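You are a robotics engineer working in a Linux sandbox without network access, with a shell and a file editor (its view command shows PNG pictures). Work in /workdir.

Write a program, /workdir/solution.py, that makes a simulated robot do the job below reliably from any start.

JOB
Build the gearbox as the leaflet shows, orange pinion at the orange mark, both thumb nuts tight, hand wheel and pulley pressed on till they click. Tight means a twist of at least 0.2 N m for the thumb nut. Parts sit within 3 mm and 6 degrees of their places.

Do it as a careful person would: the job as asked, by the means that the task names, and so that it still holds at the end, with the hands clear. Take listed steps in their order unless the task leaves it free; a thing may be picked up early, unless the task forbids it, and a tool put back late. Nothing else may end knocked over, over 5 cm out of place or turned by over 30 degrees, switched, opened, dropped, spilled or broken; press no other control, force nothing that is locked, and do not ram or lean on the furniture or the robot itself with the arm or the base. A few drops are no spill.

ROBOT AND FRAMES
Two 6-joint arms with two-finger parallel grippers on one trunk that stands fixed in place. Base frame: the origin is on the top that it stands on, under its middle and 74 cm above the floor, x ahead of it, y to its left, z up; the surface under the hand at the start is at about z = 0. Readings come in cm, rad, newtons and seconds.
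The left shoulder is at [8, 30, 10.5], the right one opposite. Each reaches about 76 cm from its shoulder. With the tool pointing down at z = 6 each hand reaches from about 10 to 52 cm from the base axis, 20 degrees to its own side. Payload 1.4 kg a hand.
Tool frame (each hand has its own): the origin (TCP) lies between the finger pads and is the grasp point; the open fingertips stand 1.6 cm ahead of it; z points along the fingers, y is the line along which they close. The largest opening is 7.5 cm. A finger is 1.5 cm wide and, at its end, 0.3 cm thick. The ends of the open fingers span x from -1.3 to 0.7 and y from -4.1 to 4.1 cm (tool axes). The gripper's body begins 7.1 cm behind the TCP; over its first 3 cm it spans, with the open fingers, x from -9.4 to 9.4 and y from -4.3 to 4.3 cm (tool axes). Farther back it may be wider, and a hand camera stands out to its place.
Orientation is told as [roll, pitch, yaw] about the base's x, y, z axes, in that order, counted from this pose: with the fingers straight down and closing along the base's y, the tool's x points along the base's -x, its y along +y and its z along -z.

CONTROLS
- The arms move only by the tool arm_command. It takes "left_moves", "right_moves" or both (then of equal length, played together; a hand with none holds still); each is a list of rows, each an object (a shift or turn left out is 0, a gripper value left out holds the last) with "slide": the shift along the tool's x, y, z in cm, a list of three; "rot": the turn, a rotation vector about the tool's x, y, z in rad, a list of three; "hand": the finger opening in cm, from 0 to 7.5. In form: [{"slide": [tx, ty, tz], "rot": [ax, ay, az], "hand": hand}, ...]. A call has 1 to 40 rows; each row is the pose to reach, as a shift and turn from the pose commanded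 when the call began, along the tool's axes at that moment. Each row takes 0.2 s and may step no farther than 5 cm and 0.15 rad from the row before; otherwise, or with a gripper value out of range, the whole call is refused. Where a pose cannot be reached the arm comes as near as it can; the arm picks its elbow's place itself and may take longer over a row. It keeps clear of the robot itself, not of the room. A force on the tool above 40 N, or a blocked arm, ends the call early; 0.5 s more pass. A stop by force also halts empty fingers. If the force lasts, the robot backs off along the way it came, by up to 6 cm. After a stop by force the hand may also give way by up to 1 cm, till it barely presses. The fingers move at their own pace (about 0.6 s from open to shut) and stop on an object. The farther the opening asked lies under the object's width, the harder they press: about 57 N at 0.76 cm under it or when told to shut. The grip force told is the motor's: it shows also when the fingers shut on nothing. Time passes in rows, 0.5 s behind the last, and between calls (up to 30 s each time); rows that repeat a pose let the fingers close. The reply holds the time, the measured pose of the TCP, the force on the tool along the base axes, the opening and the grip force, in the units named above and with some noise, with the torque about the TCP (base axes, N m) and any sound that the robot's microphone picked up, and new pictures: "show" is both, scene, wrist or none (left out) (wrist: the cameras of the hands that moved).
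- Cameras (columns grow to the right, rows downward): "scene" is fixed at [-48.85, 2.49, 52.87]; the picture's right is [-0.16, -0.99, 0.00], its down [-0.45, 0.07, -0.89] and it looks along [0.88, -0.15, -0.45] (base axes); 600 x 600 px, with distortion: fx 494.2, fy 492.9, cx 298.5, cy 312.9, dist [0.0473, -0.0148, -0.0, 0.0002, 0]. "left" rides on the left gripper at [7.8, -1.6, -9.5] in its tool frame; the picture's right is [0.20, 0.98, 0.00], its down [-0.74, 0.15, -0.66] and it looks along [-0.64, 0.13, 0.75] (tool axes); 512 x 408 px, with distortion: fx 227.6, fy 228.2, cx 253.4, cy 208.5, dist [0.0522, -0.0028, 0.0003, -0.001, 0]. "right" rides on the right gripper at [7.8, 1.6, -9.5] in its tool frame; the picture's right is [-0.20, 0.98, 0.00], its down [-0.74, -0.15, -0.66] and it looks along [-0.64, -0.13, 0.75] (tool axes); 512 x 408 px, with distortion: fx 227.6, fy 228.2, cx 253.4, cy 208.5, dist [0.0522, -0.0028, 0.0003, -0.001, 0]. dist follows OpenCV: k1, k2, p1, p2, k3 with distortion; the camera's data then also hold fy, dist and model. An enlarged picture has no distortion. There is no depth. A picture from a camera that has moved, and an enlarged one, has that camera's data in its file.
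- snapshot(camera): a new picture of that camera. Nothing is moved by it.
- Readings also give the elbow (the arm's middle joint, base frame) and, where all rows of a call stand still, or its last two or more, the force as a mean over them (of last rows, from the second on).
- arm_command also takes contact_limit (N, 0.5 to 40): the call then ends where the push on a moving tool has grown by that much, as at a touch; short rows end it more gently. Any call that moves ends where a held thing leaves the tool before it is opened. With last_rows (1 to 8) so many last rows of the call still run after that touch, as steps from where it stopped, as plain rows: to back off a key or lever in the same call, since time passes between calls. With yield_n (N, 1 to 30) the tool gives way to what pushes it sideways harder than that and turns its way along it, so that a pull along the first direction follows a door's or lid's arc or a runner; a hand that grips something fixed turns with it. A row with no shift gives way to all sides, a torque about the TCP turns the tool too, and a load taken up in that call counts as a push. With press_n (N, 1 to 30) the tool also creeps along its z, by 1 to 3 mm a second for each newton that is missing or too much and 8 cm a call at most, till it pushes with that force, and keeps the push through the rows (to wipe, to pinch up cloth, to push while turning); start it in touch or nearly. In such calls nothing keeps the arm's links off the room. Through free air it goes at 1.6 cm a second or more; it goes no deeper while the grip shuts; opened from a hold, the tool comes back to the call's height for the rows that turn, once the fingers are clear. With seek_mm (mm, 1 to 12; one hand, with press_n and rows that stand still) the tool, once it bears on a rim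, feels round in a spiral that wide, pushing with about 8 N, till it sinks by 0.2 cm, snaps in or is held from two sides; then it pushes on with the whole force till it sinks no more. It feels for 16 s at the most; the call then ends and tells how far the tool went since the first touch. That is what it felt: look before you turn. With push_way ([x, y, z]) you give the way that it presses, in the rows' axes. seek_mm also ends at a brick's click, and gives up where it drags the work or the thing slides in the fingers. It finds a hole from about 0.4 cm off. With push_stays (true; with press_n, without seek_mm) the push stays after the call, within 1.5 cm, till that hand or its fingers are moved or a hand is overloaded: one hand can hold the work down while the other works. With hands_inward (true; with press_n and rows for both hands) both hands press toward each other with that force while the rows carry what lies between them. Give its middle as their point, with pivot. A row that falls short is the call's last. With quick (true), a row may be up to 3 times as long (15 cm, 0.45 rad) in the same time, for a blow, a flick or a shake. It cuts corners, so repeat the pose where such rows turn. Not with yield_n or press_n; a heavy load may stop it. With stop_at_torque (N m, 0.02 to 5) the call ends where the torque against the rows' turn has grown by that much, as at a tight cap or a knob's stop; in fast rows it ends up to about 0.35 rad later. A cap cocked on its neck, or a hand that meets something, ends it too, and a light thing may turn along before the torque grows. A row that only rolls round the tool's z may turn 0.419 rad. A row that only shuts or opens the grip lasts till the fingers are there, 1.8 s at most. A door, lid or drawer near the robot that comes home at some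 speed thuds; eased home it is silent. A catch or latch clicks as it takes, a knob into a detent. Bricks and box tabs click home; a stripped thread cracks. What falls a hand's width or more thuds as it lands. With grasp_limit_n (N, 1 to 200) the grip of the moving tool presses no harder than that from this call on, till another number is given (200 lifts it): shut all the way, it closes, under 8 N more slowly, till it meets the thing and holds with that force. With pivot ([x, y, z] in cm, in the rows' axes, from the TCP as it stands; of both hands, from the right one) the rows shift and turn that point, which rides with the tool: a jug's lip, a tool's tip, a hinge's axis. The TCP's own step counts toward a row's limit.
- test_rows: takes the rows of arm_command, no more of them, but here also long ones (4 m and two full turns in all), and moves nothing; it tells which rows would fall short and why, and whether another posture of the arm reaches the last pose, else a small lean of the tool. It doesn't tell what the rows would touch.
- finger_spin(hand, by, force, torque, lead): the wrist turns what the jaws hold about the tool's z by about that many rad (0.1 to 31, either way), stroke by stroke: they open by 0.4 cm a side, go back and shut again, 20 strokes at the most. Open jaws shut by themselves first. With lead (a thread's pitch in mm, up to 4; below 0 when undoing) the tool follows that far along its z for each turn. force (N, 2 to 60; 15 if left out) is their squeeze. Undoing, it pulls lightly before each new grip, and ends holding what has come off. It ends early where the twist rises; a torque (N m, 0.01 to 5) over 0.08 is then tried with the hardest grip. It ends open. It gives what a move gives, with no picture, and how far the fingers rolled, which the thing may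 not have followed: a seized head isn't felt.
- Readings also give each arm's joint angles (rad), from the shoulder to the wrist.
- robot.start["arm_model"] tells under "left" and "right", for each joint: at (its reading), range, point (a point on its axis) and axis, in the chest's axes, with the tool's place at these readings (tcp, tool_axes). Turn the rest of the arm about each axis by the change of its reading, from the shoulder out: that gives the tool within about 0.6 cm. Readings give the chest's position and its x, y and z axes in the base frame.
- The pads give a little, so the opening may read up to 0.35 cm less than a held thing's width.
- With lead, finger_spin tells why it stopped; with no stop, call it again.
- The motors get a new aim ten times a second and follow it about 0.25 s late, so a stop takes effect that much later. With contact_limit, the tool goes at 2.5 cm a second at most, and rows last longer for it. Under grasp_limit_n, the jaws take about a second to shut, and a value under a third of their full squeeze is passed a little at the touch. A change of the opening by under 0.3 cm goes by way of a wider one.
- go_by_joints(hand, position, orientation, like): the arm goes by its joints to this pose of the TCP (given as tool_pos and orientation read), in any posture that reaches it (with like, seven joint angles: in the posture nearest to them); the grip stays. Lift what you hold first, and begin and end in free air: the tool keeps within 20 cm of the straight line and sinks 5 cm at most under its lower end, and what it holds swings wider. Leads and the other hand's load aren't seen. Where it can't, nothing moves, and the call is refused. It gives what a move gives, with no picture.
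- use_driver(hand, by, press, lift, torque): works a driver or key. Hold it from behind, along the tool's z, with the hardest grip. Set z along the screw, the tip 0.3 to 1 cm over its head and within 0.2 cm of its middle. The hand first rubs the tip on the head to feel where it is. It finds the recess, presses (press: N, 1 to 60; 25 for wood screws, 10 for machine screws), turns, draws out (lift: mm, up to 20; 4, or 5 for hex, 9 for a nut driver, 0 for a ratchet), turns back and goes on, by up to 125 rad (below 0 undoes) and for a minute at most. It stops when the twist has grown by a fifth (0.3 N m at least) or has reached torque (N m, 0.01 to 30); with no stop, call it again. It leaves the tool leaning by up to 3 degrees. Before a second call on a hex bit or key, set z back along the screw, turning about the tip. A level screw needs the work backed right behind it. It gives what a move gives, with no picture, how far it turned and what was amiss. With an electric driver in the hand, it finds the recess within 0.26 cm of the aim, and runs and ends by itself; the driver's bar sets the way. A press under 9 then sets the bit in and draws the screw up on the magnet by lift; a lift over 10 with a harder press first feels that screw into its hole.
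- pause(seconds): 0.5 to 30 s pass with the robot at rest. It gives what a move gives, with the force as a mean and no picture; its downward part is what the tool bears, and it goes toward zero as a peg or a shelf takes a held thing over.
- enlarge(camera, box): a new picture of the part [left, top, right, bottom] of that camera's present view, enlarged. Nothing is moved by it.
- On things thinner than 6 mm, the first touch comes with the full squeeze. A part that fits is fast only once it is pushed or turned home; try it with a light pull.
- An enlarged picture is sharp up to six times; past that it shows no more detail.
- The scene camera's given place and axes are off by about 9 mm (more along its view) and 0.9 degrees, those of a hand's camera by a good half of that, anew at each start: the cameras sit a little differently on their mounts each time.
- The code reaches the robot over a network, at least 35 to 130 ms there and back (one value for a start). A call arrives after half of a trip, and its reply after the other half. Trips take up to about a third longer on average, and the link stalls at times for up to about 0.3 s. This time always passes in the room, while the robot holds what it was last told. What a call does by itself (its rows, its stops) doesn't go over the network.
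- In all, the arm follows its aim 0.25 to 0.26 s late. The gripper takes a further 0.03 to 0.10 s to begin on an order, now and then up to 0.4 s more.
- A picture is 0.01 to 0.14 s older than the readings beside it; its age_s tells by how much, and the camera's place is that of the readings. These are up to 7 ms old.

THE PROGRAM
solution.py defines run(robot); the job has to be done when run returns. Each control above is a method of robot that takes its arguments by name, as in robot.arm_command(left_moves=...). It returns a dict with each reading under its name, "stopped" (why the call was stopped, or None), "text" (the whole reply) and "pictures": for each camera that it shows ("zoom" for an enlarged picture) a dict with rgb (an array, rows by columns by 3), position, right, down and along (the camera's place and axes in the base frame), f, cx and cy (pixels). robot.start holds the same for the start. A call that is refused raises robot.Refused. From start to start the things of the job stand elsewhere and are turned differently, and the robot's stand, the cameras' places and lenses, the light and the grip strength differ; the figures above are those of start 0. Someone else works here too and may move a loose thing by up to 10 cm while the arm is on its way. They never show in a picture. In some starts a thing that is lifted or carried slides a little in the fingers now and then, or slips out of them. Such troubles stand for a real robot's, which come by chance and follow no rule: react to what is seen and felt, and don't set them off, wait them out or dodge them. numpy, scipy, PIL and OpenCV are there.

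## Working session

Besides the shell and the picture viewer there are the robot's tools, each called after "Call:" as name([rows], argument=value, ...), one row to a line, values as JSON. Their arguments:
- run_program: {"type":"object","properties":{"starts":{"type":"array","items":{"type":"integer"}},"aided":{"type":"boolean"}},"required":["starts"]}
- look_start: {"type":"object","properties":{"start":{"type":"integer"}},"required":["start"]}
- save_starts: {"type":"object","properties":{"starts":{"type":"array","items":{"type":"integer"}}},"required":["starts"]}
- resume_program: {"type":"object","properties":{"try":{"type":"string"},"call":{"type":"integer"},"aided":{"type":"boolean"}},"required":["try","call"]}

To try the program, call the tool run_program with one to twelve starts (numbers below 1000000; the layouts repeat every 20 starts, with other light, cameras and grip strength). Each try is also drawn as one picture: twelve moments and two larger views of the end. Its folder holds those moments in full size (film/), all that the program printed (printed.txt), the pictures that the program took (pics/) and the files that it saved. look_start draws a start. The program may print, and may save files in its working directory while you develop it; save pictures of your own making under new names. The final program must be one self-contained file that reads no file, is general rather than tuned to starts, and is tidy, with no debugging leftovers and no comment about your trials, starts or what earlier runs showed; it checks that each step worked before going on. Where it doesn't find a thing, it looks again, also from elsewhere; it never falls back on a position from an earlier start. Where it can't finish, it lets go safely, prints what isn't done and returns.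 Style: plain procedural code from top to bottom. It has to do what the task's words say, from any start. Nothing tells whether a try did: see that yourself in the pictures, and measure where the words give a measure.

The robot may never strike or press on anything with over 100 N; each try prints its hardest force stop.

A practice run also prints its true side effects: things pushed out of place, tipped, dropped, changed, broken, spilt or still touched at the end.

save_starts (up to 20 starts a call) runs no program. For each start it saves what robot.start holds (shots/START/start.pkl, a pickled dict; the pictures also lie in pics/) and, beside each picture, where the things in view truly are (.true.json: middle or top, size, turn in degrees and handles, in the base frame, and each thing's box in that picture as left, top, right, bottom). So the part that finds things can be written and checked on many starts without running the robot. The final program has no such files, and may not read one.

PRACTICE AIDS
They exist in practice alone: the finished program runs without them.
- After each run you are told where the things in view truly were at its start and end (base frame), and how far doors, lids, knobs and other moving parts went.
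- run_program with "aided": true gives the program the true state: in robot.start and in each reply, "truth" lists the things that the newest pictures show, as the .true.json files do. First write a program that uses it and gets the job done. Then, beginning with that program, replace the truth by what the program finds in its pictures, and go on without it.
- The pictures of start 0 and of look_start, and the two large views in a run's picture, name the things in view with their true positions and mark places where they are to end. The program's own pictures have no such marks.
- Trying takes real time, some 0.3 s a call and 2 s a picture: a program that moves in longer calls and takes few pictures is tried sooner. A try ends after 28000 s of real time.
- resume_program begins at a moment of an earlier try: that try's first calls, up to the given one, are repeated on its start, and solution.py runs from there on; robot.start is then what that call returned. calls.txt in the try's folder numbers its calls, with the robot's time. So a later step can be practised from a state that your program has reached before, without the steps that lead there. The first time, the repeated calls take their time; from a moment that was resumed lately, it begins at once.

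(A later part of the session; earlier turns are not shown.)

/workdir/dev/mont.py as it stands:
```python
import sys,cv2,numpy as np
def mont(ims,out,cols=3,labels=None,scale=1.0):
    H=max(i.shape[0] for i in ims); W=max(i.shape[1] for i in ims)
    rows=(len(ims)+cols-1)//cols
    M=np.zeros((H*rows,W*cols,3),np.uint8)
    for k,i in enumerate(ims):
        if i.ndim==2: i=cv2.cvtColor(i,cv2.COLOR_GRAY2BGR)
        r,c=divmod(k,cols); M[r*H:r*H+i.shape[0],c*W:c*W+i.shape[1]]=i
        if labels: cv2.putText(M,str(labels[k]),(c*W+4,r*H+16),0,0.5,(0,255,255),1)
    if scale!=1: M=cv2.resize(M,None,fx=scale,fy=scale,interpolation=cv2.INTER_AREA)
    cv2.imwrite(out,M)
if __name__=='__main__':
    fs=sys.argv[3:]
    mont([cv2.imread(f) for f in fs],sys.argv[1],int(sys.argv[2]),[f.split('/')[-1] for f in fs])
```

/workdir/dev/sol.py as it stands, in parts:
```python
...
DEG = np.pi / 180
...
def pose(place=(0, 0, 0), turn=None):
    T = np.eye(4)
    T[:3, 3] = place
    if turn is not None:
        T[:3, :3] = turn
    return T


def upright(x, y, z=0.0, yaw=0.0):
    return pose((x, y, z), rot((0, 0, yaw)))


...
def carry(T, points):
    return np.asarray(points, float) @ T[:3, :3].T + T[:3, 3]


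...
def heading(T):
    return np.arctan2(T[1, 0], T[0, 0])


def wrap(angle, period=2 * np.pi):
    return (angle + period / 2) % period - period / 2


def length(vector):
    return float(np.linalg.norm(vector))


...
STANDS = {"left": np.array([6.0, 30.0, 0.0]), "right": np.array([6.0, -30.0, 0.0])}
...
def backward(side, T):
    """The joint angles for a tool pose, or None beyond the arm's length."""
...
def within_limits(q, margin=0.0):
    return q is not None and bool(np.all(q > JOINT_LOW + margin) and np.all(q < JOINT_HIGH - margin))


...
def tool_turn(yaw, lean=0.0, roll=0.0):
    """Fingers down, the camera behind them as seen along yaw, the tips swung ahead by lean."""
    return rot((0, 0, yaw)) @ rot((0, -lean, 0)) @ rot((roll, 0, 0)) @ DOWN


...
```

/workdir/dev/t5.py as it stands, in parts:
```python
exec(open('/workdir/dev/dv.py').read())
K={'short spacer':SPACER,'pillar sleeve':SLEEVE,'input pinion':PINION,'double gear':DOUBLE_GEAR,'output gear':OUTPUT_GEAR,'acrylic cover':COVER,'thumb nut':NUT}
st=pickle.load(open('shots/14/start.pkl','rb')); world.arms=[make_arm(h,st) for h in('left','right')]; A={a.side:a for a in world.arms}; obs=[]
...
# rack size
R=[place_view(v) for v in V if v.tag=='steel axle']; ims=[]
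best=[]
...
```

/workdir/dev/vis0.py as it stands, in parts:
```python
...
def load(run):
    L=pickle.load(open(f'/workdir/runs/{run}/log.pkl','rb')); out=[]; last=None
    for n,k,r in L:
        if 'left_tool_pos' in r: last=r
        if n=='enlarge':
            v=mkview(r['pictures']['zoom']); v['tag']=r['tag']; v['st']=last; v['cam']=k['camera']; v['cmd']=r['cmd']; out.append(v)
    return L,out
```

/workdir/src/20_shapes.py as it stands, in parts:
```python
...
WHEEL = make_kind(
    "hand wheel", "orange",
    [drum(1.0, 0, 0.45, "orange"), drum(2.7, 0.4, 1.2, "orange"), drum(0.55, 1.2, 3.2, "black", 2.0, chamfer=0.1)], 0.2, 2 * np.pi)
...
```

```bash
cd /workdir; cat src/50_room.py src/60_calibration.py
```

```text
# ----------------------------------------------------------------------------- keeping clear
# The arms are covered with balls (x, y, z, radius). What stands on the table is a set of columns,
# the leaflets and the wall are boards.

def finger_balls():
    balls = []
    for z in np.r_[np.arange(1.6, -1.5, -0.4), np.arange(-1.6, -4.7, -0.75)]:
        thick = np.interp(-z, (-1.6, 0, 1.5, 4.6), (0.3, 0.8, 1.6, 2.6))
        far = np.interp(-z, (-1.6, 1.2, 4.6), (-0.6, -2.7, -5.0))
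        for x in np.linspace(far, 0.7, int(np.ceil((0.7 - far) / 0.55)) + 1):
            balls += [(x, y, z, 0) for y in np.linspace(0, thick, 2 + int(thick / 1.2))]
    return np.array(balls)


FINGER_BALLS = finger_balls()
BODY_BALLS = np.array([(x, y, -5.5, 0.8) for x in np.linspace(-8.7, 0.5, 9) for y in np.linspace(-5.2, 5.2, 9)]
                      + [(-4.4, 0, -10.5, 5.0), (-4.4, 0, -16, 4.0), (3, 0, -11.5, 2.8)])
LINK_BALLS = ((0, (0, 0, 8), 6.0), (1, (2, 0, 15), 5.0), (1, (2, 0, 22), 5.0), (1, (2, 0, 30), 5.0), (1, (2, 0, 37), 5.5),
              (2, (8, 0, 42), 5.0), (2, (14, 0, 43), 4.5), (2, (20, 0, 43), 4.5), (3, (26.5, 0, 43), 4.5),
              (3, (31.5, 0, 41), 4.0), (3, (31.5, 0, 36), 4.0))
POLE = np.array([0, 0, 0, 0, 5.0, 80, 0])


def hand_balls(arm, gap, load=True):
    """The balls of the hand and of what it holds, in the tool frame."""
    finger = FINGER_BALLS + (0, gap / 2, 0, 0)
    balls = [finger, finger * (1, -1, 1, 1), BODY_BALLS, [(8.3, arm.mount[1, 3], -11, 2.2)]]
    if load and arm.held:
        points = carry(arm.grip, arm.held.kind.hull)
        balls.append(np.c_[points, np.zeros(len(points))])
    return np.vstack(balls)


def moved_balls(T, balls):
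    return np.c_[carry(T, balls[:, :3]), balls[:, 3]]


def link_balls(arm, joints):
    links = link_poses(arm.side, joints)
    return np.array([(*carry(links[link], middle), radius) for link, middle, radius in LINK_BALLS])


def placed_columns(shape, T):
    """A shape's columns where it stands, each with its heading as a seventh number."""
    tops = carry(T, shape.columns[:, [0, 1, 5]])
    return np.c_[tops[:, :2], shape.columns[:, 2:5], tops[:, 2], np.full(len(tops), heading(T))]


def all_columns(skip=()):
    fixed = [POLE] + [(*stand[:2], 3.6, 10, 0, 2.2, 0) for stand in STANDS.values()]
    things = [thing for thing in world.things if thing.state != "held" and not any(thing is other for other in skip)]
    return np.vstack(fixed + [placed_columns(thing.kind.shape, thing.pose) for thing in things])


def column_gaps(balls, columns):
    away = balls[:, None, :2] - columns[:, :2]
    cos, sin = np.cos(columns[:, 6]), np.sin(columns[:, 6])
    along = np.maximum(np.abs(away[..., 0] * cos + away[..., 1] * sin) - columns[:, 2], 0)
    across = np.maximum(np.abs(away[..., 1] * cos - away[..., 0] * sin) - columns[:, 3], 0)
    flat, up = np.hypot(along, across) - columns[:, 4] - 1e-3, balls[:, 2:3] - columns[:, 5]
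    return np.where((flat > 0) & (up > 0), np.hypot(flat, up), np.where(flat > -2e-3, np.maximum(flat, up), up)) - balls[:, 3:]


def board_gap(balls):
    least = 99.0
    for board in world.boards:
        local = carry(inverse(board.pose), balls[:, :3])
        front = (-local[:, 1] + local[:, 2] * np.tan(board.lean)) * np.cos(board.lean)
        outside = np.c_[np.abs(local[:, 0]) - board.half, np.maximum(front, local[:, 1] - 20), local[:, 2] - board.height]
        gaps = np.linalg.norm(np.maximum(outside, 0), axis=1) + np.minimum(outside.max(1), 0)
        least = min(least, (gaps - balls[:, 3]).min())
    return least


def room_at(arm, joints, hand, columns):
    """The least gap between the arm and the room in this posture, and the hand's lowest point."""
    balls = moved_balls(forward(arm.side, joints), hand)
    middle, low = balls[:, :2].mean(0), (balls[:, 2] - balls[:, 3]).min()
    reach = np.hypot(columns[:, 2], columns[:, 3]) + columns[:, 4] + 22
    near = columns[(np.linalg.norm(columns[:, :2] - middle, axis=1) < reach) & (columns[:, 5] > low - 3)]
    whole = np.vstack([balls[::5], balls[balls[:, 3] > 1], link_balls(arm, joints)[1:]])
    gaps = [3.0, board_gap(whole) - 0.6, column_gaps(whole, POLE[None]).min() - 0.5]
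    if len(near):
        gaps.append(column_gaps(balls[balls[:, 2] - balls[:, 3] < near[:, 5].max() + 3], near).min(initial=3.0))
    own_foot = np.array([[*STANDS[arm.side][:2], 0, 0, 6.5, 17, 0]])
    gaps.append(column_gaps(balls[::3], own_foot).min())
    return min(gaps), low


def arm_balls(arm, joints):
    hand = np.array([(0, 0, -1, 4.5), (-4, 0, -6, 6.5), (-4.4, 0, -13, 5), (7, 0, -11, 4)])
    return np.vstack([link_balls(arm, joints), moved_balls(forward(arm.side, joints), hand)])


def gap_between(first, second):
    return (np.linalg.norm(first[:, None, :3] - second[:, :3], axis=2) - first[:, 3:] - second[:, 3]).min()


def other_arm(arm):
    return world.arms[arm is world.arms[0]]


# ----------------------------------------------------------------------------------- travelling

def raised(arm, T, height):
    """The joints that put the tool above its pose at a height, leaning as far as that needs."""
    wrist = carry(T, WRIST_IN_TOOL) - STANDS[arm.side]
    outward = np.array([wrist[0], wrist[1], 0]) / length(wrist[:2])
    for lean in np.arange(0, 61, 6) * DEG:
        turn = rot(np.cross(outward, (0, 0, lean))) @ T[:3, :3]
        joints = joints_for(arm, pose((*T[:2, 3], max(height, T[2, 3])), turn), 0.02)
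        if joints is not None:
            return joints
    return None


def tucked(swing):
    """The joints of an arm drawn in and swung to a bearing."""
    return np.array([swing, -24 * DEG, 20 * DEG, -13 * DEG, 0, 0])


def paced(arm, corners):
    """Rows along straight legs in joint space, starting and ending gently."""
    marks = [0.0]
    for a, b in zip(corners, corners[1:]):
        poses = [forward(arm.side, a + share * (b - a)) for share in np.linspace(0, 1, 5)]
        steps = np.array([to_twist(inverse(A) @ B) for A, B in zip(poses, poses[1:])]) * 4
        marks.append(marks[-1] + 1e-3 + max(np.linalg.norm(steps[:, 3:], axis=1).max() / 3.2,
                                            np.linalg.norm(steps[:, :3], axis=1).max() / 0.1, np.abs(b - a).max() / 0.13))
    speeds = np.r_[0.35, 0.7, np.ones(max(0, int(np.ceil(marks[-1] - 2.1)))), 0.7, 0.35]
    along = np.cumsum(speeds) / speeds.sum() * marks[-1]
    return np.array([np.interp(along, marks, column) for column in np.array(corners).T]).T


def route(arm, goal, gap):
    """A way to the goal that keeps clear, or None."""
    start, hand, columns = true_joints(arm), hand_balls(arm, max(gap, arm.gap)), all_columns()
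    other = arm_balls(other_arm(arm), true_joints(other_arm(arm)))
    ends = [forward(arm.side, joints) for joints in (start, goal)]
    rooms = [room_at(arm, joints, hand, columns) for joints in (start, goal)]
    apart = [gap_between(arm_balls(arm, joints), other) for joints in (start, goal)]
    options = [[start, goal]]
    for height in (13, 17):
        up, down = (raised(arm, T, height) for T in ends)
        inner = [tucked(joints[0]) for joints in (start, goal)]
        options += [[start, up, down, goal], [start, up, inner[0], down, goal], [start, up, inner[1], down, goal],
                    [start, up, *inner, down, goal]]
    for corners in options:
        if any(joints is None for joints in corners):
            continue
        path = paced(arm, corners)
        for joints in path[::-1]:
            room, low = room_at(arm, joints, hand, columns)
            distances = [length((forward(arm.side, joints) - T)[:2, 3]) for T in ends]
            wanted = min(1.2, *(gap_there - 0.2 + 0.3 * d for (gap_there, _), d in zip(rooms, distances)))
            floor = min(7.5, *(low_there - 0.5 + 0.6 * max(0, d - 3) for (_, low_there), d in zip(rooms, distances)))
            if room < wanted or low < floor or gap_between(arm_balls(arm, joints), other) < min(2.0, apart[0] - 0.5):
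                break
        else:
            return path
    return None


def make_way(arm, goal):
    """Draws the other arm in and swings it aside, if it is near this arm's goal."""
    other, here = other_arm(arm), true_joints(arm)
    needed = np.vstack([arm_balls(arm, here + share * (goal - here)) for share in (0.25, 0.5, 0.75, 1)])
    if gap_between(needed, arm_balls(other, true_joints(other))) > 5:
        return
    hand, columns, choices = hand_balls(other, other.gap), all_columns(), []
    for swing in np.arange(-120, 121, 15) * DEG:
        joints = tucked(swing)
        if room_at(other, joints, hand, columns)[0] > 2:
            spare = min(12.0, gap_between(needed, arm_balls(other, joints)))
            choices.append((3 * abs(swing - other.home[0]) - spare, joints))
    for _, joints in sorted(choices, key=lambda choice: choice[0]):
        path = route(other, joints, other.gap)
        if path is not None:
            follow(other, path)
            return


def travel(arm, goal, gap=None):
    """Moves through free air to true joint angles."""
    if goal is None:
        raise Trouble("a pose is out of reach")
    make_way(arm, goal)
    path = route(arm, goal, arm.gap if gap is None else gap)
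    if path is None:
        raise Trouble("there is no clear way")
    reply = follow(arm, path, gap)
    if reply["stopped"] or np.abs(true_joints(arm) - goal).max() > 3 * DEG:
        raise Trouble("the arm did not arrive: " + str(reply["stopped"]))


def viewpoints(arm, point, distances, yaws=(0, -35, 35, -70, 70), rolls=(0,), lowest=8.5):
    """Clear postures that have the point in the camera's view, above the fingers."""
    bearing = np.arctan2(*(point - STANDS[arm.side])[1::-1])
    mount, hand, columns = camera_in_tool(arm), hand_balls(arm, WIDEST), all_columns()
    for distance in distances:
        sight = carry(mount, distance * np.array([0, -0.35, 0.94]))
        for lean in (0, 12, 24, 36, 48):
            for yaw in yaws:
                for roll in rolls:
                    turn = tool_turn(bearing + yaw * DEG, lean * DEG, roll * DEG)
                    joints = joints_for(arm, pose(point - turn @ sight, turn), 0.06)
                    if joints is not None:
                        room, low = room_at(arm, joints, hand, columns)
                        if room > 2 and low > lowest:
                            yield joints


# ---------------------------------------------------------------------------------- calibration

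def learn_table_colour(arm, views):
    pixels = np.vstack([view.rgb[:170:4, ::4].reshape(-1, 3) for view in views]).astype(float) + 8
    ratios = np.log(pixels[:, [0, 2]] / pixels[:, [1]])
    middle = np.log((TABLE_RGB[[0, 2]] + 8) / (TABLE_RGB[1] + 8))
    for width in (0.2, 0.1, 0.05):
        near = (np.abs(ratios - middle) < width).all(1) & (pixels[:, 1] > 40)
        middle = np.median(ratios[near], 0) if near.any() else middle
    if near.any():
        arm.table = np.median(pixels[near, 1]) * np.exp([middle[0], 0, middle[1]]) - 8


def sighting(view, result, turn_noise, shift_noise):
    """A fitted pose as the camera sees it, weighted by how sure it is."""
    spread = np.linalg.inv(result.information + 1e-3 * np.eye(6)) + np.diag(np.repeat([turn_noise, shift_noise], 3) ** 2)
    return SimpleNamespace(q=view.q, way=view.way, seen=inverse(view.camera) @ result.pose,
                           weight=np.linalg.inv(np.linalg.cholesky(spread)))


def find_fingers(arm, views):
    """Finds the open fingers, which stay put in the pictures while the background changes."""
    steady = SimpleNamespace(**{**vars(views[0]), "layers": {}})
    steady.rgb = np.median([view.rgb for view in views], axis=0)
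    starts = [shifted(steady.tool, steady.camera[:3, 2] * depth) for depth in np.arange(-2.4, 2.5, 0.8)]
    results = [fit(steady, OPEN_FINGERS, steady.tool, (0.012, 0.012, 0.012, 1, 1, 1), 1.5, start=T) for T in starts]
    best = max(results, key=lambda result: result.found)
    if best.found > 0.4:
        arm.fingers = sighting(steady, best, 0.4 * DEG, 0.02)
        arm.errors[18:] = to_twist(inverse(arm.fingers.seen @ arm.mount))


def blobs(mask, least=6):
    """The middle, the area and the box of each patch in a mask, and the patches' labels."""
    count, labels, stats, middles = cv2.connectedComponentsWithStats(mask.astype(np.uint8))
    return [(label, middles[label], stats[label]) for label in range(1, count) if stats[label, cv2.CC_STAT_AREA] >= least], labels


def share_of(view, colour, points):
    pixels = project(view, points)
    pixels = pixels[in_picture(view, pixels)]
    return float(sample(likeness(view, colour), pixels).mean()) if len(pixels) else 0.0


def ring(half_x, half_y, z, count=40):
    turns = np.arange(count) * 2 * np.pi / count
    ways = np.c_[np.cos(turns), np.sin(turns)]
    return np.c_[ways / np.abs(ways).max(1, keepdims=True) * (half_x, half_y), np.full(count, z)]


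def find_empty_base(view):
    """The fit of the bare base in a picture: four brass bushings in a row beside the orange mark."""
    patches, _ = blobs(cv2.morphologyEx(np.uint8(likeness(view, "brass") > 0.3), cv2.MORPH_CLOSE, np.ones((3, 3))))
    spots, eye, best = [on_level(view, middle, 1.5) for _, middle, _ in patches], view.camera[:3, 3], None
    for first in spots:
        for last in spots:
            span = length(last - first) / (AXLE_X[3] - AXLE_X[0])
            thirds = [first + (last - first) * k / 3 for k in (1, 2)]
            if not 0.7 < span < 1.4 or any(min(length(spot - third) for spot in spots) > 0.7 for third in thirds):
                continue
            middle = eye + ((first + last) / 2 - eye) / span
            guess = upright(*(middle - (0, 0, 1.5)), np.arctan2(*(last - first)[1::-1]))
            if share_of(view, "orange", carry(guess, ring(1.2, 0.4, PLATE_TOP) + (-6.6, -2.9, 0))) < 0.15:
                continue
            if share_of(view, "table", carry(guess, ring(15, 6.5, 0))) < 0.3:
                continue
            result = None
            for _ in range(2):
                result = fit(view, BASE.shape, guess, (0.08, 0.08, 0.05, 1, 1, 1), 0.4, start=result and result.pose)
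            if result.found > 0.55 and (best is None or result.found > best.found):
                best = result
    return best


def calibration_misfit(values):
    base, rows = upright(values[0], values[1], 0, values[2]), []
    for arm, errors in zip(world.arms, values[3:].reshape(-1, 24)):
        arm.errors = errors
        mount = camera_in_tool(arm)
        rows.append((errors - USUAL_ERRORS) / ERROR_SIZES)
        if arm.fingers:
            rows.append(arm.fingers.weight @ to_twist(inverse(mount @ arm.fingers.seen)))
        for view in arm.base_views:
            miss = view.weight @ to_twist(inverse(tool_at(arm, view.q, view.way) @ mount @ view.seen) @ base)
            rows.append(miss * (1 + miss @ miss / 25) ** -0.25)
    return np.concatenate(rows)


def calibrate():
    """Fits the arms' errors and the base's place to all views of the base and the finger tips."""
    values = np.r_[world.base.pose[:2, 3], heading(world.base.pose), np.concatenate([arm.errors for arm in world.arms])]
    values = least_squares(calibration_misfit, values, method="lm", max_nfev=400, xtol=1e-5, ftol=1e-4).x
    calibration_misfit(values)
    world.base.pose = upright(values[0], values[1], 0, values[2])


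def shows_base(arm, joints):
    """Whether the base's bushings and mark would be in plain view in this posture."""
    tool = forward(arm.side, joints)
    view = SimpleNamespace(camera=tool @ camera_in_tool(arm), f=arm.lens[0], centre=arm.lens[1])
    pixels = project(view, carry(world.base.pose, [(-9, -3.5, 1.2), (-9, 2, 1.2), (8, -2, 1.2), (8, 2, 1.2), (0, 0, 1.2)]))
    hidden = any((hit_depths(view, pixels, shape, T, 0.2) < np.inf).any() for shape, T in hand_shapes(tool, WIDEST))
    return not hidden and np.all((pixels > 20) & (pixels < PICTURE_SIZE - 20))


def study_base(arm, count=8):
    """Looks at the bare base from postures as unlike as can be, and calibrates by it."""
    middle = carry(world.base.pose, (0, 0, PLATE_TOP))
    choices = [joints for joints in viewpoints(arm, middle, (20, 25, 31), rolls=(0, -14, 14)) if shows_base(arm, joints)]
    if not choices:
        return []
    spread = np.array(choices) * (3, 1.5, 1.5, 1.5, 2, 0.8)
    chosen = [int(np.linalg.norm(spread - np.median(spread, 0), axis=1).argmin())]
    while len(chosen) < min(count, len(choices)):
        chosen.append(int(np.linalg.norm(spread[:, None] - spread[chosen], axis=2).min(1).argmax()))
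    views = []
    while chosen:
        nearest = min(chosen, key=lambda index: np.abs(choices[index] - arm.q).max())
        chosen.remove(nearest)
        try:
            travel(arm, choices[nearest], WIDEST)
        except Trouble:
            continue
        views.append(look(arm))
        result = find_empty_base(views[-1])
        if result:
            arm.base_views.append(sighting(views[-1], result, 0.08 * DEG, 0.025))
            if len(arm.base_views) < 3:
                calibrate()
    return views
```

```bash
cd /workdir; cat dev/hook.py dev/dv.py dev/x1.py dev/build.py
```

```text
# ---- dev only
import pickle, time, os, sys
np.set_printoptions(precision=2,suppress=True,linewidth=200)
_n=[0]; _calls=[0]; _t=[0]
def say(*a): print('[%d %.0fs]'%(_calls[0],_t[0]),*a,flush=True)
def dlog(*a): print('[%d %.0fs]'%(_calls[0],_t[0]),*a,file=open('dlog.txt','a'))
class Tap:
    def __init__(s,r): s.r=r; s.Refused=r.Refused; s.start=r.start
    def __getattr__(s,name):
        f=getattr(s.r,name)
        def g(**k):
            r=f(**k); _calls[0]+=1; _t[0]=r.get('time',_t[0]); world.last=r
            if r.get('truth'): world.truth=r['truth']
            return r
        return g
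def keep(view,tag,**extra):
    """saves a view with its calibration for offline work"""
    os.makedirs('v',exist_ok=True); d={k:v for k,v in vars(view).items() if k not in('arm','layers')}
    d['arm']=SimpleNamespace(side=view.arm.side,table=view.arm.table,errors=view.arm.errors.copy(),mount=view.arm.mount,lens=view.arm.lens)
    d.update(extra,tag=tag); _n[0]+=1
    d['rgb']=cv2.imencode('.png',np.uint8(view.rgb))[1]
    pickle.dump(d,open('v/%04d_%s.pkl'%(_n[0],tag.replace(' ','_')),'wb'))
# offline helpers
import sys,glob,pickle,time
sys.path.insert(0,'/workdir/dev')
for _f in sorted(glob.glob('/workdir/src/*.py')): exec(compile(open(_f).read(),_f,'exec'))
from mont import mont
np.set_printoptions(precision=3,suppress=True,linewidth=170)
def bgr(v,k=1,gamma=.75):
    im=(255*(v.rgb[...,::-1]/255.)**gamma).astype(np.uint8)
    return im if k==1 else cv2.resize(im,None,fx=k,fy=k,interpolation=cv2.INTER_CUBIC)
def dots(im,uv,col=(0,0,255),k=1,r=12):
    for x,y in uv:
        if abs(x)<1e4 and abs(y)<1e4: cv2.circle(im,(int(((x+.5)*k-.5)*16),int(((y+.5)*k-.5)*16)),r,col,-1,cv2.LINE_AA,4)
    return im
def loadv(pat):
    out=[]
    for f in sorted(glob.glob('/workdir/runs/'+pat+'.pkl')):
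        d=pickle.load(open(f,'rb')); d['rgb']=cv2.imdecode(d['rgb'],1); out.append(SimpleNamespace(layers={},file=f,**d))
    return out
def crude(t):
    s=t['size']; return SimpleNamespace(name=t['name'],shape=make_shape([block(s[0]/2,s[1]/2,0,t['foot_top_z'][1],'x')],5))
def run(robot):
    world.robot=Tap(robot); st=robot.start; world.arms=[make_arm(h,st) for h in('left','right')]; world.boards=[]
    TR={(t['name'],round(t['centre'][0]),round(t['centre'][1])):t for t in st['truth']}
    B=[t for t in st['truth'] if t['name']=='gearbox base'][0]
    for s,L in pickle.load(open('/workdir/dev/lay.pkl','rb')).items():
        if ('gearbox base',round(B['centre'][0]),round(B['centre'][1])) in L: TR.update(L)
    world.things=[SimpleNamespace(kind=crude(t),pose=upright(*t['centre'][:2],0,t['yaw']*DEG),state='loose') for t in TR.values() if t['name']!='gearbox base']
    world.base=SimpleNamespace(kind=SimpleNamespace(name='base',shape=BASE),pose=upright(*B['centre'][:2],0,B['yaw']*DEG),state='loose'); world.things.append(world.base)
    c=[t for t in world.things if 'cover' in t.kind.name][0]; P=c.pose
    if carry(inverse(P),world.base.pose[:3,3])[1]>0: P=P@upright(0,0,0,np.pi)
    world.boards=[SimpleNamespace(pose=P@pose((0,4.5,0)),half=30,lean=20*DEG,height=30)]
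    for arm in world.arms:
        t=time.process_time(); vs=study_base(arm); learn_table_colour(arm,vs); find_fingers(arm,vs); calibrate()
        for v in vs: keep(place_view(v),'base',base=world.base.pose)
        say(arm.side,len(vs),len(arm.base_views),'cpu %.1f'%(time.process_time()-t),arm.errors[:21]/DEG,arm.errors[21:])
        E=np.array([to_twist(inverse(world.base.pose)@tool_at(arm,v.q,v.way)@camera_in_tool(arm)@v.seen)*np.r_[[1/DEG]*3,[10]*3] for v in arm.base_views]); say(E.std(0))
    for arm in world.arms:
        # fine positioning against vision
        b=world.base.pose; bear=np.arctan2(*(b[:3,3]-STANDS[arm.side])[1::-1])
        for lean in (0,10,20,30,40):
            T=pose(b[:3,3]+(0,0,10.5),tool_turn(bear,lean*DEG))
            if joints_for(arm,shifted(T,(0,0,2)),.05) is not None: break
        travel(arm,joints_for(arm,T)); rng=np.random.default_rng(0); S=BASE; 
        for k in range(8):
            G=shifted(T,rng.normal(0,.12,3)); settle(arm,G); e1=(tool_now(arm)-G)[:3,3]*10
            v=look(arm,carry(b,[(-9,-4,1),(9,4,1),(-9,4,1),(9,-4,1)])); r=fit(v,BASE,b,(.002,.002,.01,.3,.3,.3),.3); keep(v,'fine',base=b)
            dlog(arm.side,arm.way,'read err',e1,'seen',(r.pose-b)[:3,3]*10,'net',e1-(r.pose-b)[:3,3]*10)
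        G=tool_now(arm)
        for k in range(1,5):
            slide_to(arm,shifted(G,(0,0,-.4*k))); v=look(arm,carry(b,[(-9,-4,1),(9,4,1),(-9,4,1),(9,-4,1)])); r=fit(v,BASE,b,(.002,.002,.01,.3,.3,.3),.3); dlog('down',arm.way,(tool_now(arm)-G)[:3,3]*10,(r.pose-b)[:3,3]*10)
        for x in (-10.2,10.2):
            p=carry(b,(x,0,6))
            for j in list(viewpoints(arm,p,(15,17,20),yaws=(0,)))[:1]:
                travel(arm,j); keep(look(arm,[p],3),'stud',base=b)
    seen=set()
    for t in world.things[:-1]:
        n=t.kind.name
        if n in seen: continue
        seen.add(n); p=t.pose[:3,3]+(0,0,1); arm=min(world.arms,key=lambda a:length(p-STANDS[a.side])); big='cover' in n or 'axle' in n
        js=list(viewpoints(arm,p,(24,28) if big else (16,18,21),lowest=7))
        if not js: say('no view',n); continue
        for j in (js[0],max(js,key=lambda j:abs(j-js[0]).sum()),js[len(js)//3]):
            try: travel(arm,j)
            except Trouble as e: say(n,e); continue
            keep(look(arm,[p],13 if big else 3.5),n,guess=t.pose); keep(look(arm),'full')
    say('cpu',time.process_time())
import sys,glob
src=''.join(open(f).read() for f in sorted(glob.glob('/workdir/src/*.py')))
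open('/workdir/dev/sol.py','w').write(src)
for f in sys.argv[1:]: src+='\n\n'+open(f).read()
open('/workdir/solution.py','w').write(src)
compile(src,'s','exec'); print(src.count('\n'),'lines')
```

```bash
cd /workdir; ls runs shots | head -100; ls start0/pics; cat dev/mont.py
```

```text
runs:
002_start19
003_start8
004_start16
004_start8
007_start14
007_start21
007_start4
007_start8
008_start12
009_start14
009_start21
009_start8
010_start14
010_start8

shots:
0
1
10
11
12
13
14
15
16
17
18
19
2
20
21
22
23
24
25
26
27
28
29
3
30
31
32
33
34
35
37
38
39
4
40
41
42
43
44
45
46
47
48
49
5
50
51
52
53
54
55
56
57
58
59
6
7
8
9
000_left.json
000_left.png
000_right.json
000_right.png
000_scene.json
000_scene.png
import sys,cv2,numpy as np
def mont(ims,out,cols=3,labels=None,scale=1.0):
    H=max(i.shape[0] for i in ims); W=max(i.shape[1] for i in ims)
    rows=(len(ims)+cols-1)//cols
    M=np.zeros((H*rows,W*cols,3),np.uint8)
    for k,i in enumerate(ims):
        if i.ndim==2: i=cv2.cvtColor(i,cv2.COLOR_GRAY2BGR)
        r,c=divmod(k,cols); M[r*H:r*H+i.shape[0],c*W:c*W+i.shape[1]]=i
        if labels: cv2.putText(M,str(labels[k]),(c*W+4,r*H+16),0,0.5,(0,255,255),1)
    if scale!=1: M=cv2.resize(M,None,fx=scale,fy=scale,interpolation=cv2.INTER_AREA)
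    cv2.imwrite(out,M)
if __name__=='__main__':
    fs=sys.argv[3:]
    mont([cv2.imread(f) for f in fs],sys.argv[1],int(sys.argv[2]),[f.split('/')[-1] for f in fs])
```

View /workdir/pics/a.png

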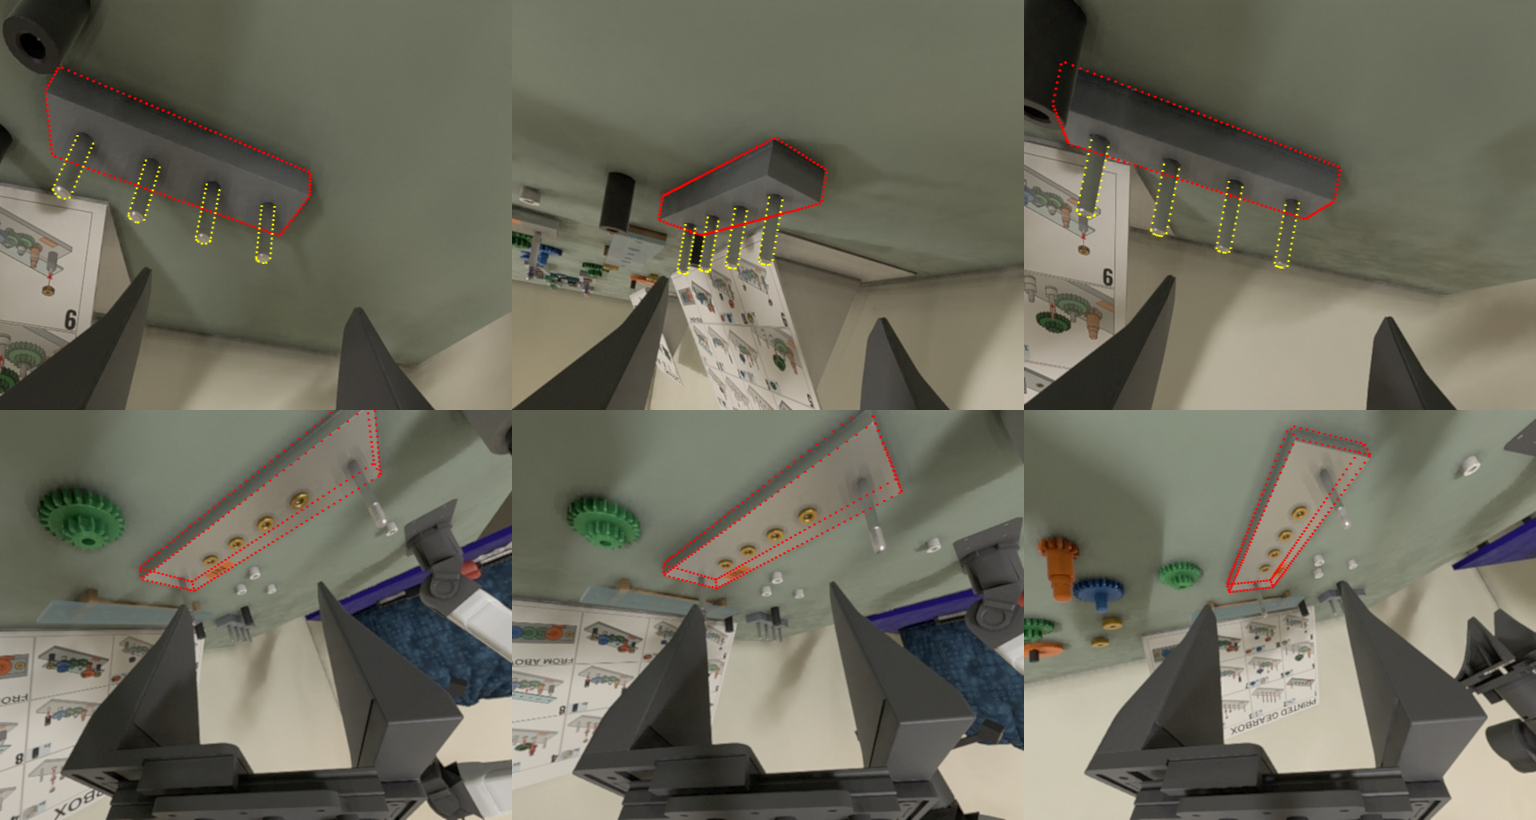

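View /workdir/start0/pics/000_scene.png

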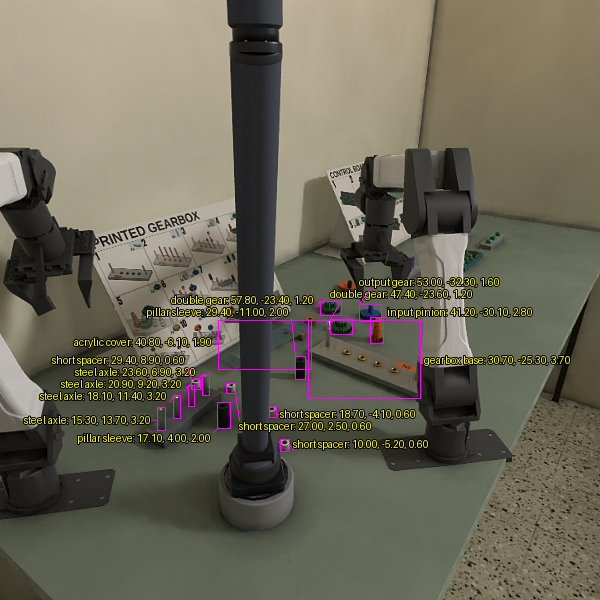

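```bash
cd /workdir; cat > dev/t6.py <<'E'
exec(open('/workdir/dev/dv.py').read())
lay=pickle.load(open('/workdir/dev/lay.pkl','rb'))
def minlean(side,p,z):
    b=np.arctan2(*(np.array(p)-STANDS[side][:2])[::-1])
    for l in (0,5,10,15,20,25,30,35,40,45,50):
        q=backward(side,pose((*p,z),tool_turn(b,l*DEG)))
        if within_limits(q,0.05) and q[2]>-1.0: return l
    return 99
Z={'steel axle':8.5,'short spacer':4,'pillar sleeve':6,'input pinion':6,'double gear':5,'output gear':5,'acrylic cover':6,'thumb nut':4,'hand wheel':4}
for s,L in sorted(lay.items()):
    T=list(L.values()); B=[t for t in T if t['name']=='gearbox base'][0]; P=upright(*B['centre'][:2],0,B['yaw']*DEG)
    out='%2d '%s
    for side in('left','right'):
        out+=side[0].upper()+' '+' '.join('%2d'%minlean(side,carry(P,(x,0,0))[:2],10.5) for x in(-10.2,-5.5,0,5.5,10.2))
        b=np.arctan2(*(P[:2,3]-STANDS[side][:2])[::-1]); out+=' r%2.0f a%4.0f | '%(length(P[:2,3]-STANDS[side][:2]),wrap(heading(P)-b)/DEG)
    for n in Z:
        ts=[t for t in T if t['name']==n]
        if ts: out+=n.split()[-1][:3]+':'+','.join('%d/%d'%tuple(minlean(sd,t['centre'][:2],Z[n]) for sd in('left','right')) for t in ts).replace('99','-')+' '
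    print(out.replace('99','--'))
E
python3 dev/t6.py
```

```text
 0 L 50 45 45 40 40 r61 a 109 | R  0  0  0  0  0 r25 a  32 | axl:0/10,0/5,0/5,0/5 spa:0/0,0/0,0/5,0/0 sle:10/0,0/0 pin:-/0 gea:-/0,-/20 gea:-/10 cov:15/0 nut:50/5 
 1 L  0  0  0  0  5 r31 a  32 | R  0  0  0  0  0 r36 a -95 | axl:0/-,0/-,0/-,0/- spa:0/-,0/25,5/-,0/20 sle:0/45,0/45 pin:10/0 gea:20/0,40/0 gea:20/0 cov:10/20 nut:35/0 
 2 L 50 45 40 30 30 r58 a 123 | R  0  0  0  0  0 r26 a  41 | axl:0/5,0/5,0/5,0/0 spa:0/5,0/5,0/10,0/0 sle:0/5,0/0 pin:-/0 gea:-/0,-/10 gea:-/0 cov:15/0 nut:50/5 
 3 L 10 15 25 35 45 r52 a  17 | R  0  0  0  0  0 r29 a -75 | axl:0/15,0/10,0/10,0/5 spa:30/0,0/0,0/0,0/15 sle:25/0,0/0 pin:-/0 gea:-/0,-/25 gea:-/0 cov:5/0 nut:45/0 
 4 L 20 10  5  0  0 r41 a-148 | R  0  0  0  0  0 r27 a  89 | axl:0/-,0/-,0/45,0/40 spa:0/0,0/50,0/15,0/5 sle:15/-,0/20 pin:30/0 gea:40/0,-/0 gea:50/0 cov:15/10 nut:45/0,45/0 
 5 L  5 15 25 35 45 r52 a  13 | R  0  0  0  0  0 r27 a -80 | axl:0/5,0/5,0/0,0/0 spa:0/0,0/25,30/0,0/30 sle:0/0,0/0 pin:35/0 gea:-/5,-/20 gea:-/0 cov:15/0 nut:50/5 
 6 L  0  0  0  0  0 r31 a -47 | R 30 20 10  5  0 r45 a-149 | axl:0/-,0/-,0/-,0/- spa:0/-,0/40,0/40 sle:0/-,5/0 gea:10/0,45/0 gea:0/0 cov:5/25 nut:30/5,45/0 
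 7 L  0  0  0  5 10 r36 a -39 | R 25 15 10  5  0 r44 a-137 | axl:0/-,0/-,0/-,0/- spa:0/0,0/0,0/5,0/- sle:0/-,0/40 pin:15/0 gea:25/0,45/0 gea:5/0 cov:5/25 nut:15/0,-/10 
 8 L  5  0  0  0  0 r30 a 148 | R  0  5 10 15 25 r43 a  38 | axl:0/-,0/-,0/-,0/45 spa:0/0,0/0,0/35,0/5 sle:0/45,0/- pin:25/0 gea:35/0,-/0 gea:20/0 cov:20/15 nut:10/0,-/0 
 9 L  0  0  0  0  5 r33 a -51 | R 30 20 10  5  0 r46 a-149 | axl:0/-,0/-,0/-,0/- spa:0/15,0/15,5/- sle:0/50,0/15 pin:0/0 gea:35/0,5/0 gea:25/0 cov:5/20 nut:20/0,45/5 whe:-/0 
10 L  5 10 20 30 40 r50 a  19 | R  0  0  0  0  0 r25 a -81 | axl:0/5,0/5,0/5,0/0 spa:0/5,0/5,0/35,0/20 sle:0/0,20/0 pin:-/0 gea:-/0,-/20 gea:-/0 cov:10/0 nut:-/15 
11 L  0  0  0  0  5 r34 a -47 | R 25 20 10  5  0 r44 a-146 | axl:0/-,0/-,0/-,0/45 spa:0/35,0/35,0/20,0/15 sle:0/-,0/- pin:5/0 gea:20/0,40/0 gea:20/0 cov:5/20 nut:25/0 
12 L 50 45 40 35 30 r59 a 112 | R  0  0  0  0  0 r22 a  29 | axl:0/5,0/5,0/0,0/0 spa:0/10,0/0,0/0,10/0 sle:15/0,0/0 pin:-/0 gea:50/0,-/0 gea:-/0 cov:15/0 nut:-/5 
13 L 30 25 20 20 15 r51 a-108 | R  0  0  0  0  0 r17 a 137 | axl:5/40,5/35,10/30,15/25 spa:10/0,0/15,0/20,0/0 sle:25/-,5/0 pin:30/0 gea:-/0,-/0 gea:-/0 cov:25/0 nut:-/0,-/0 
14 L 10  5  0  0  0 r38 a-121 | R  0  0  0  0  0 r31 a 119 | axl:5/-,5/-,5/-,5/45 spa:0/0,0/10,0/5,0/20 sle:0/40,10/40 pin:35/0 gea:20/0,-/0 gea:40/0 cov:15/10 nut:-/0 
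15 L  5 10 20 30 40 r49 a -27 | R  5  0  0  0  0 r33 a-117 | axl:0/45,0/40,0/35,5/30 spa:0/0,0/50,10/30,5/15 sle:0/0,5/0 pin:20/0 gea:50/0,-/0 gea:-/0 cov:35/0 nut:-/0 
16 L 25 20 10 10  5 r46 a-121 | R 10  5  0  0  0 r34 a 144 | axl:0/10,0/10,0/10,0/10 spa:0/0,0/0,10/20,5/35 sle:0/0,0/5 pin:35/0 gea:0/10,35/- gea:30/35 cov:0/15 
17 L 10  5  5  5  5 r41 a -95 | R  5  0  0  0  0 r30 a 151 | axl:0/40,5/35,5/25,5/20 spa:0/10,15/0,10/30,0/- sle:0/0,5/- pin:45/0 gea:45/0,-/0 gea:35/0 cov:30/10 nut:-/0 
18 L  0  0  0  5 15 r37 a  30 | R  0  0  0  0  0 r31 a -93 | axl:0/-,0/50,0/40,0/35 spa:0/45,0/-,0/0,0/10 sle:0/-,0/- pin:25/0 gea:35/0,-/0 gea:45/0 cov:15/10 nut:40/0,-/0 
19 L  0  0  0  0  0 r24 a  53 | R 50 -- -- -- -- r74 a   7 | axl:10/-,5/-,5/-,0/- spa:0/-,0/-,0/25,35/- sle:40/-,15/- pin:0/30 gea:0/15,0/10 gea:0/0 cov:0/- nut:0/30 
```

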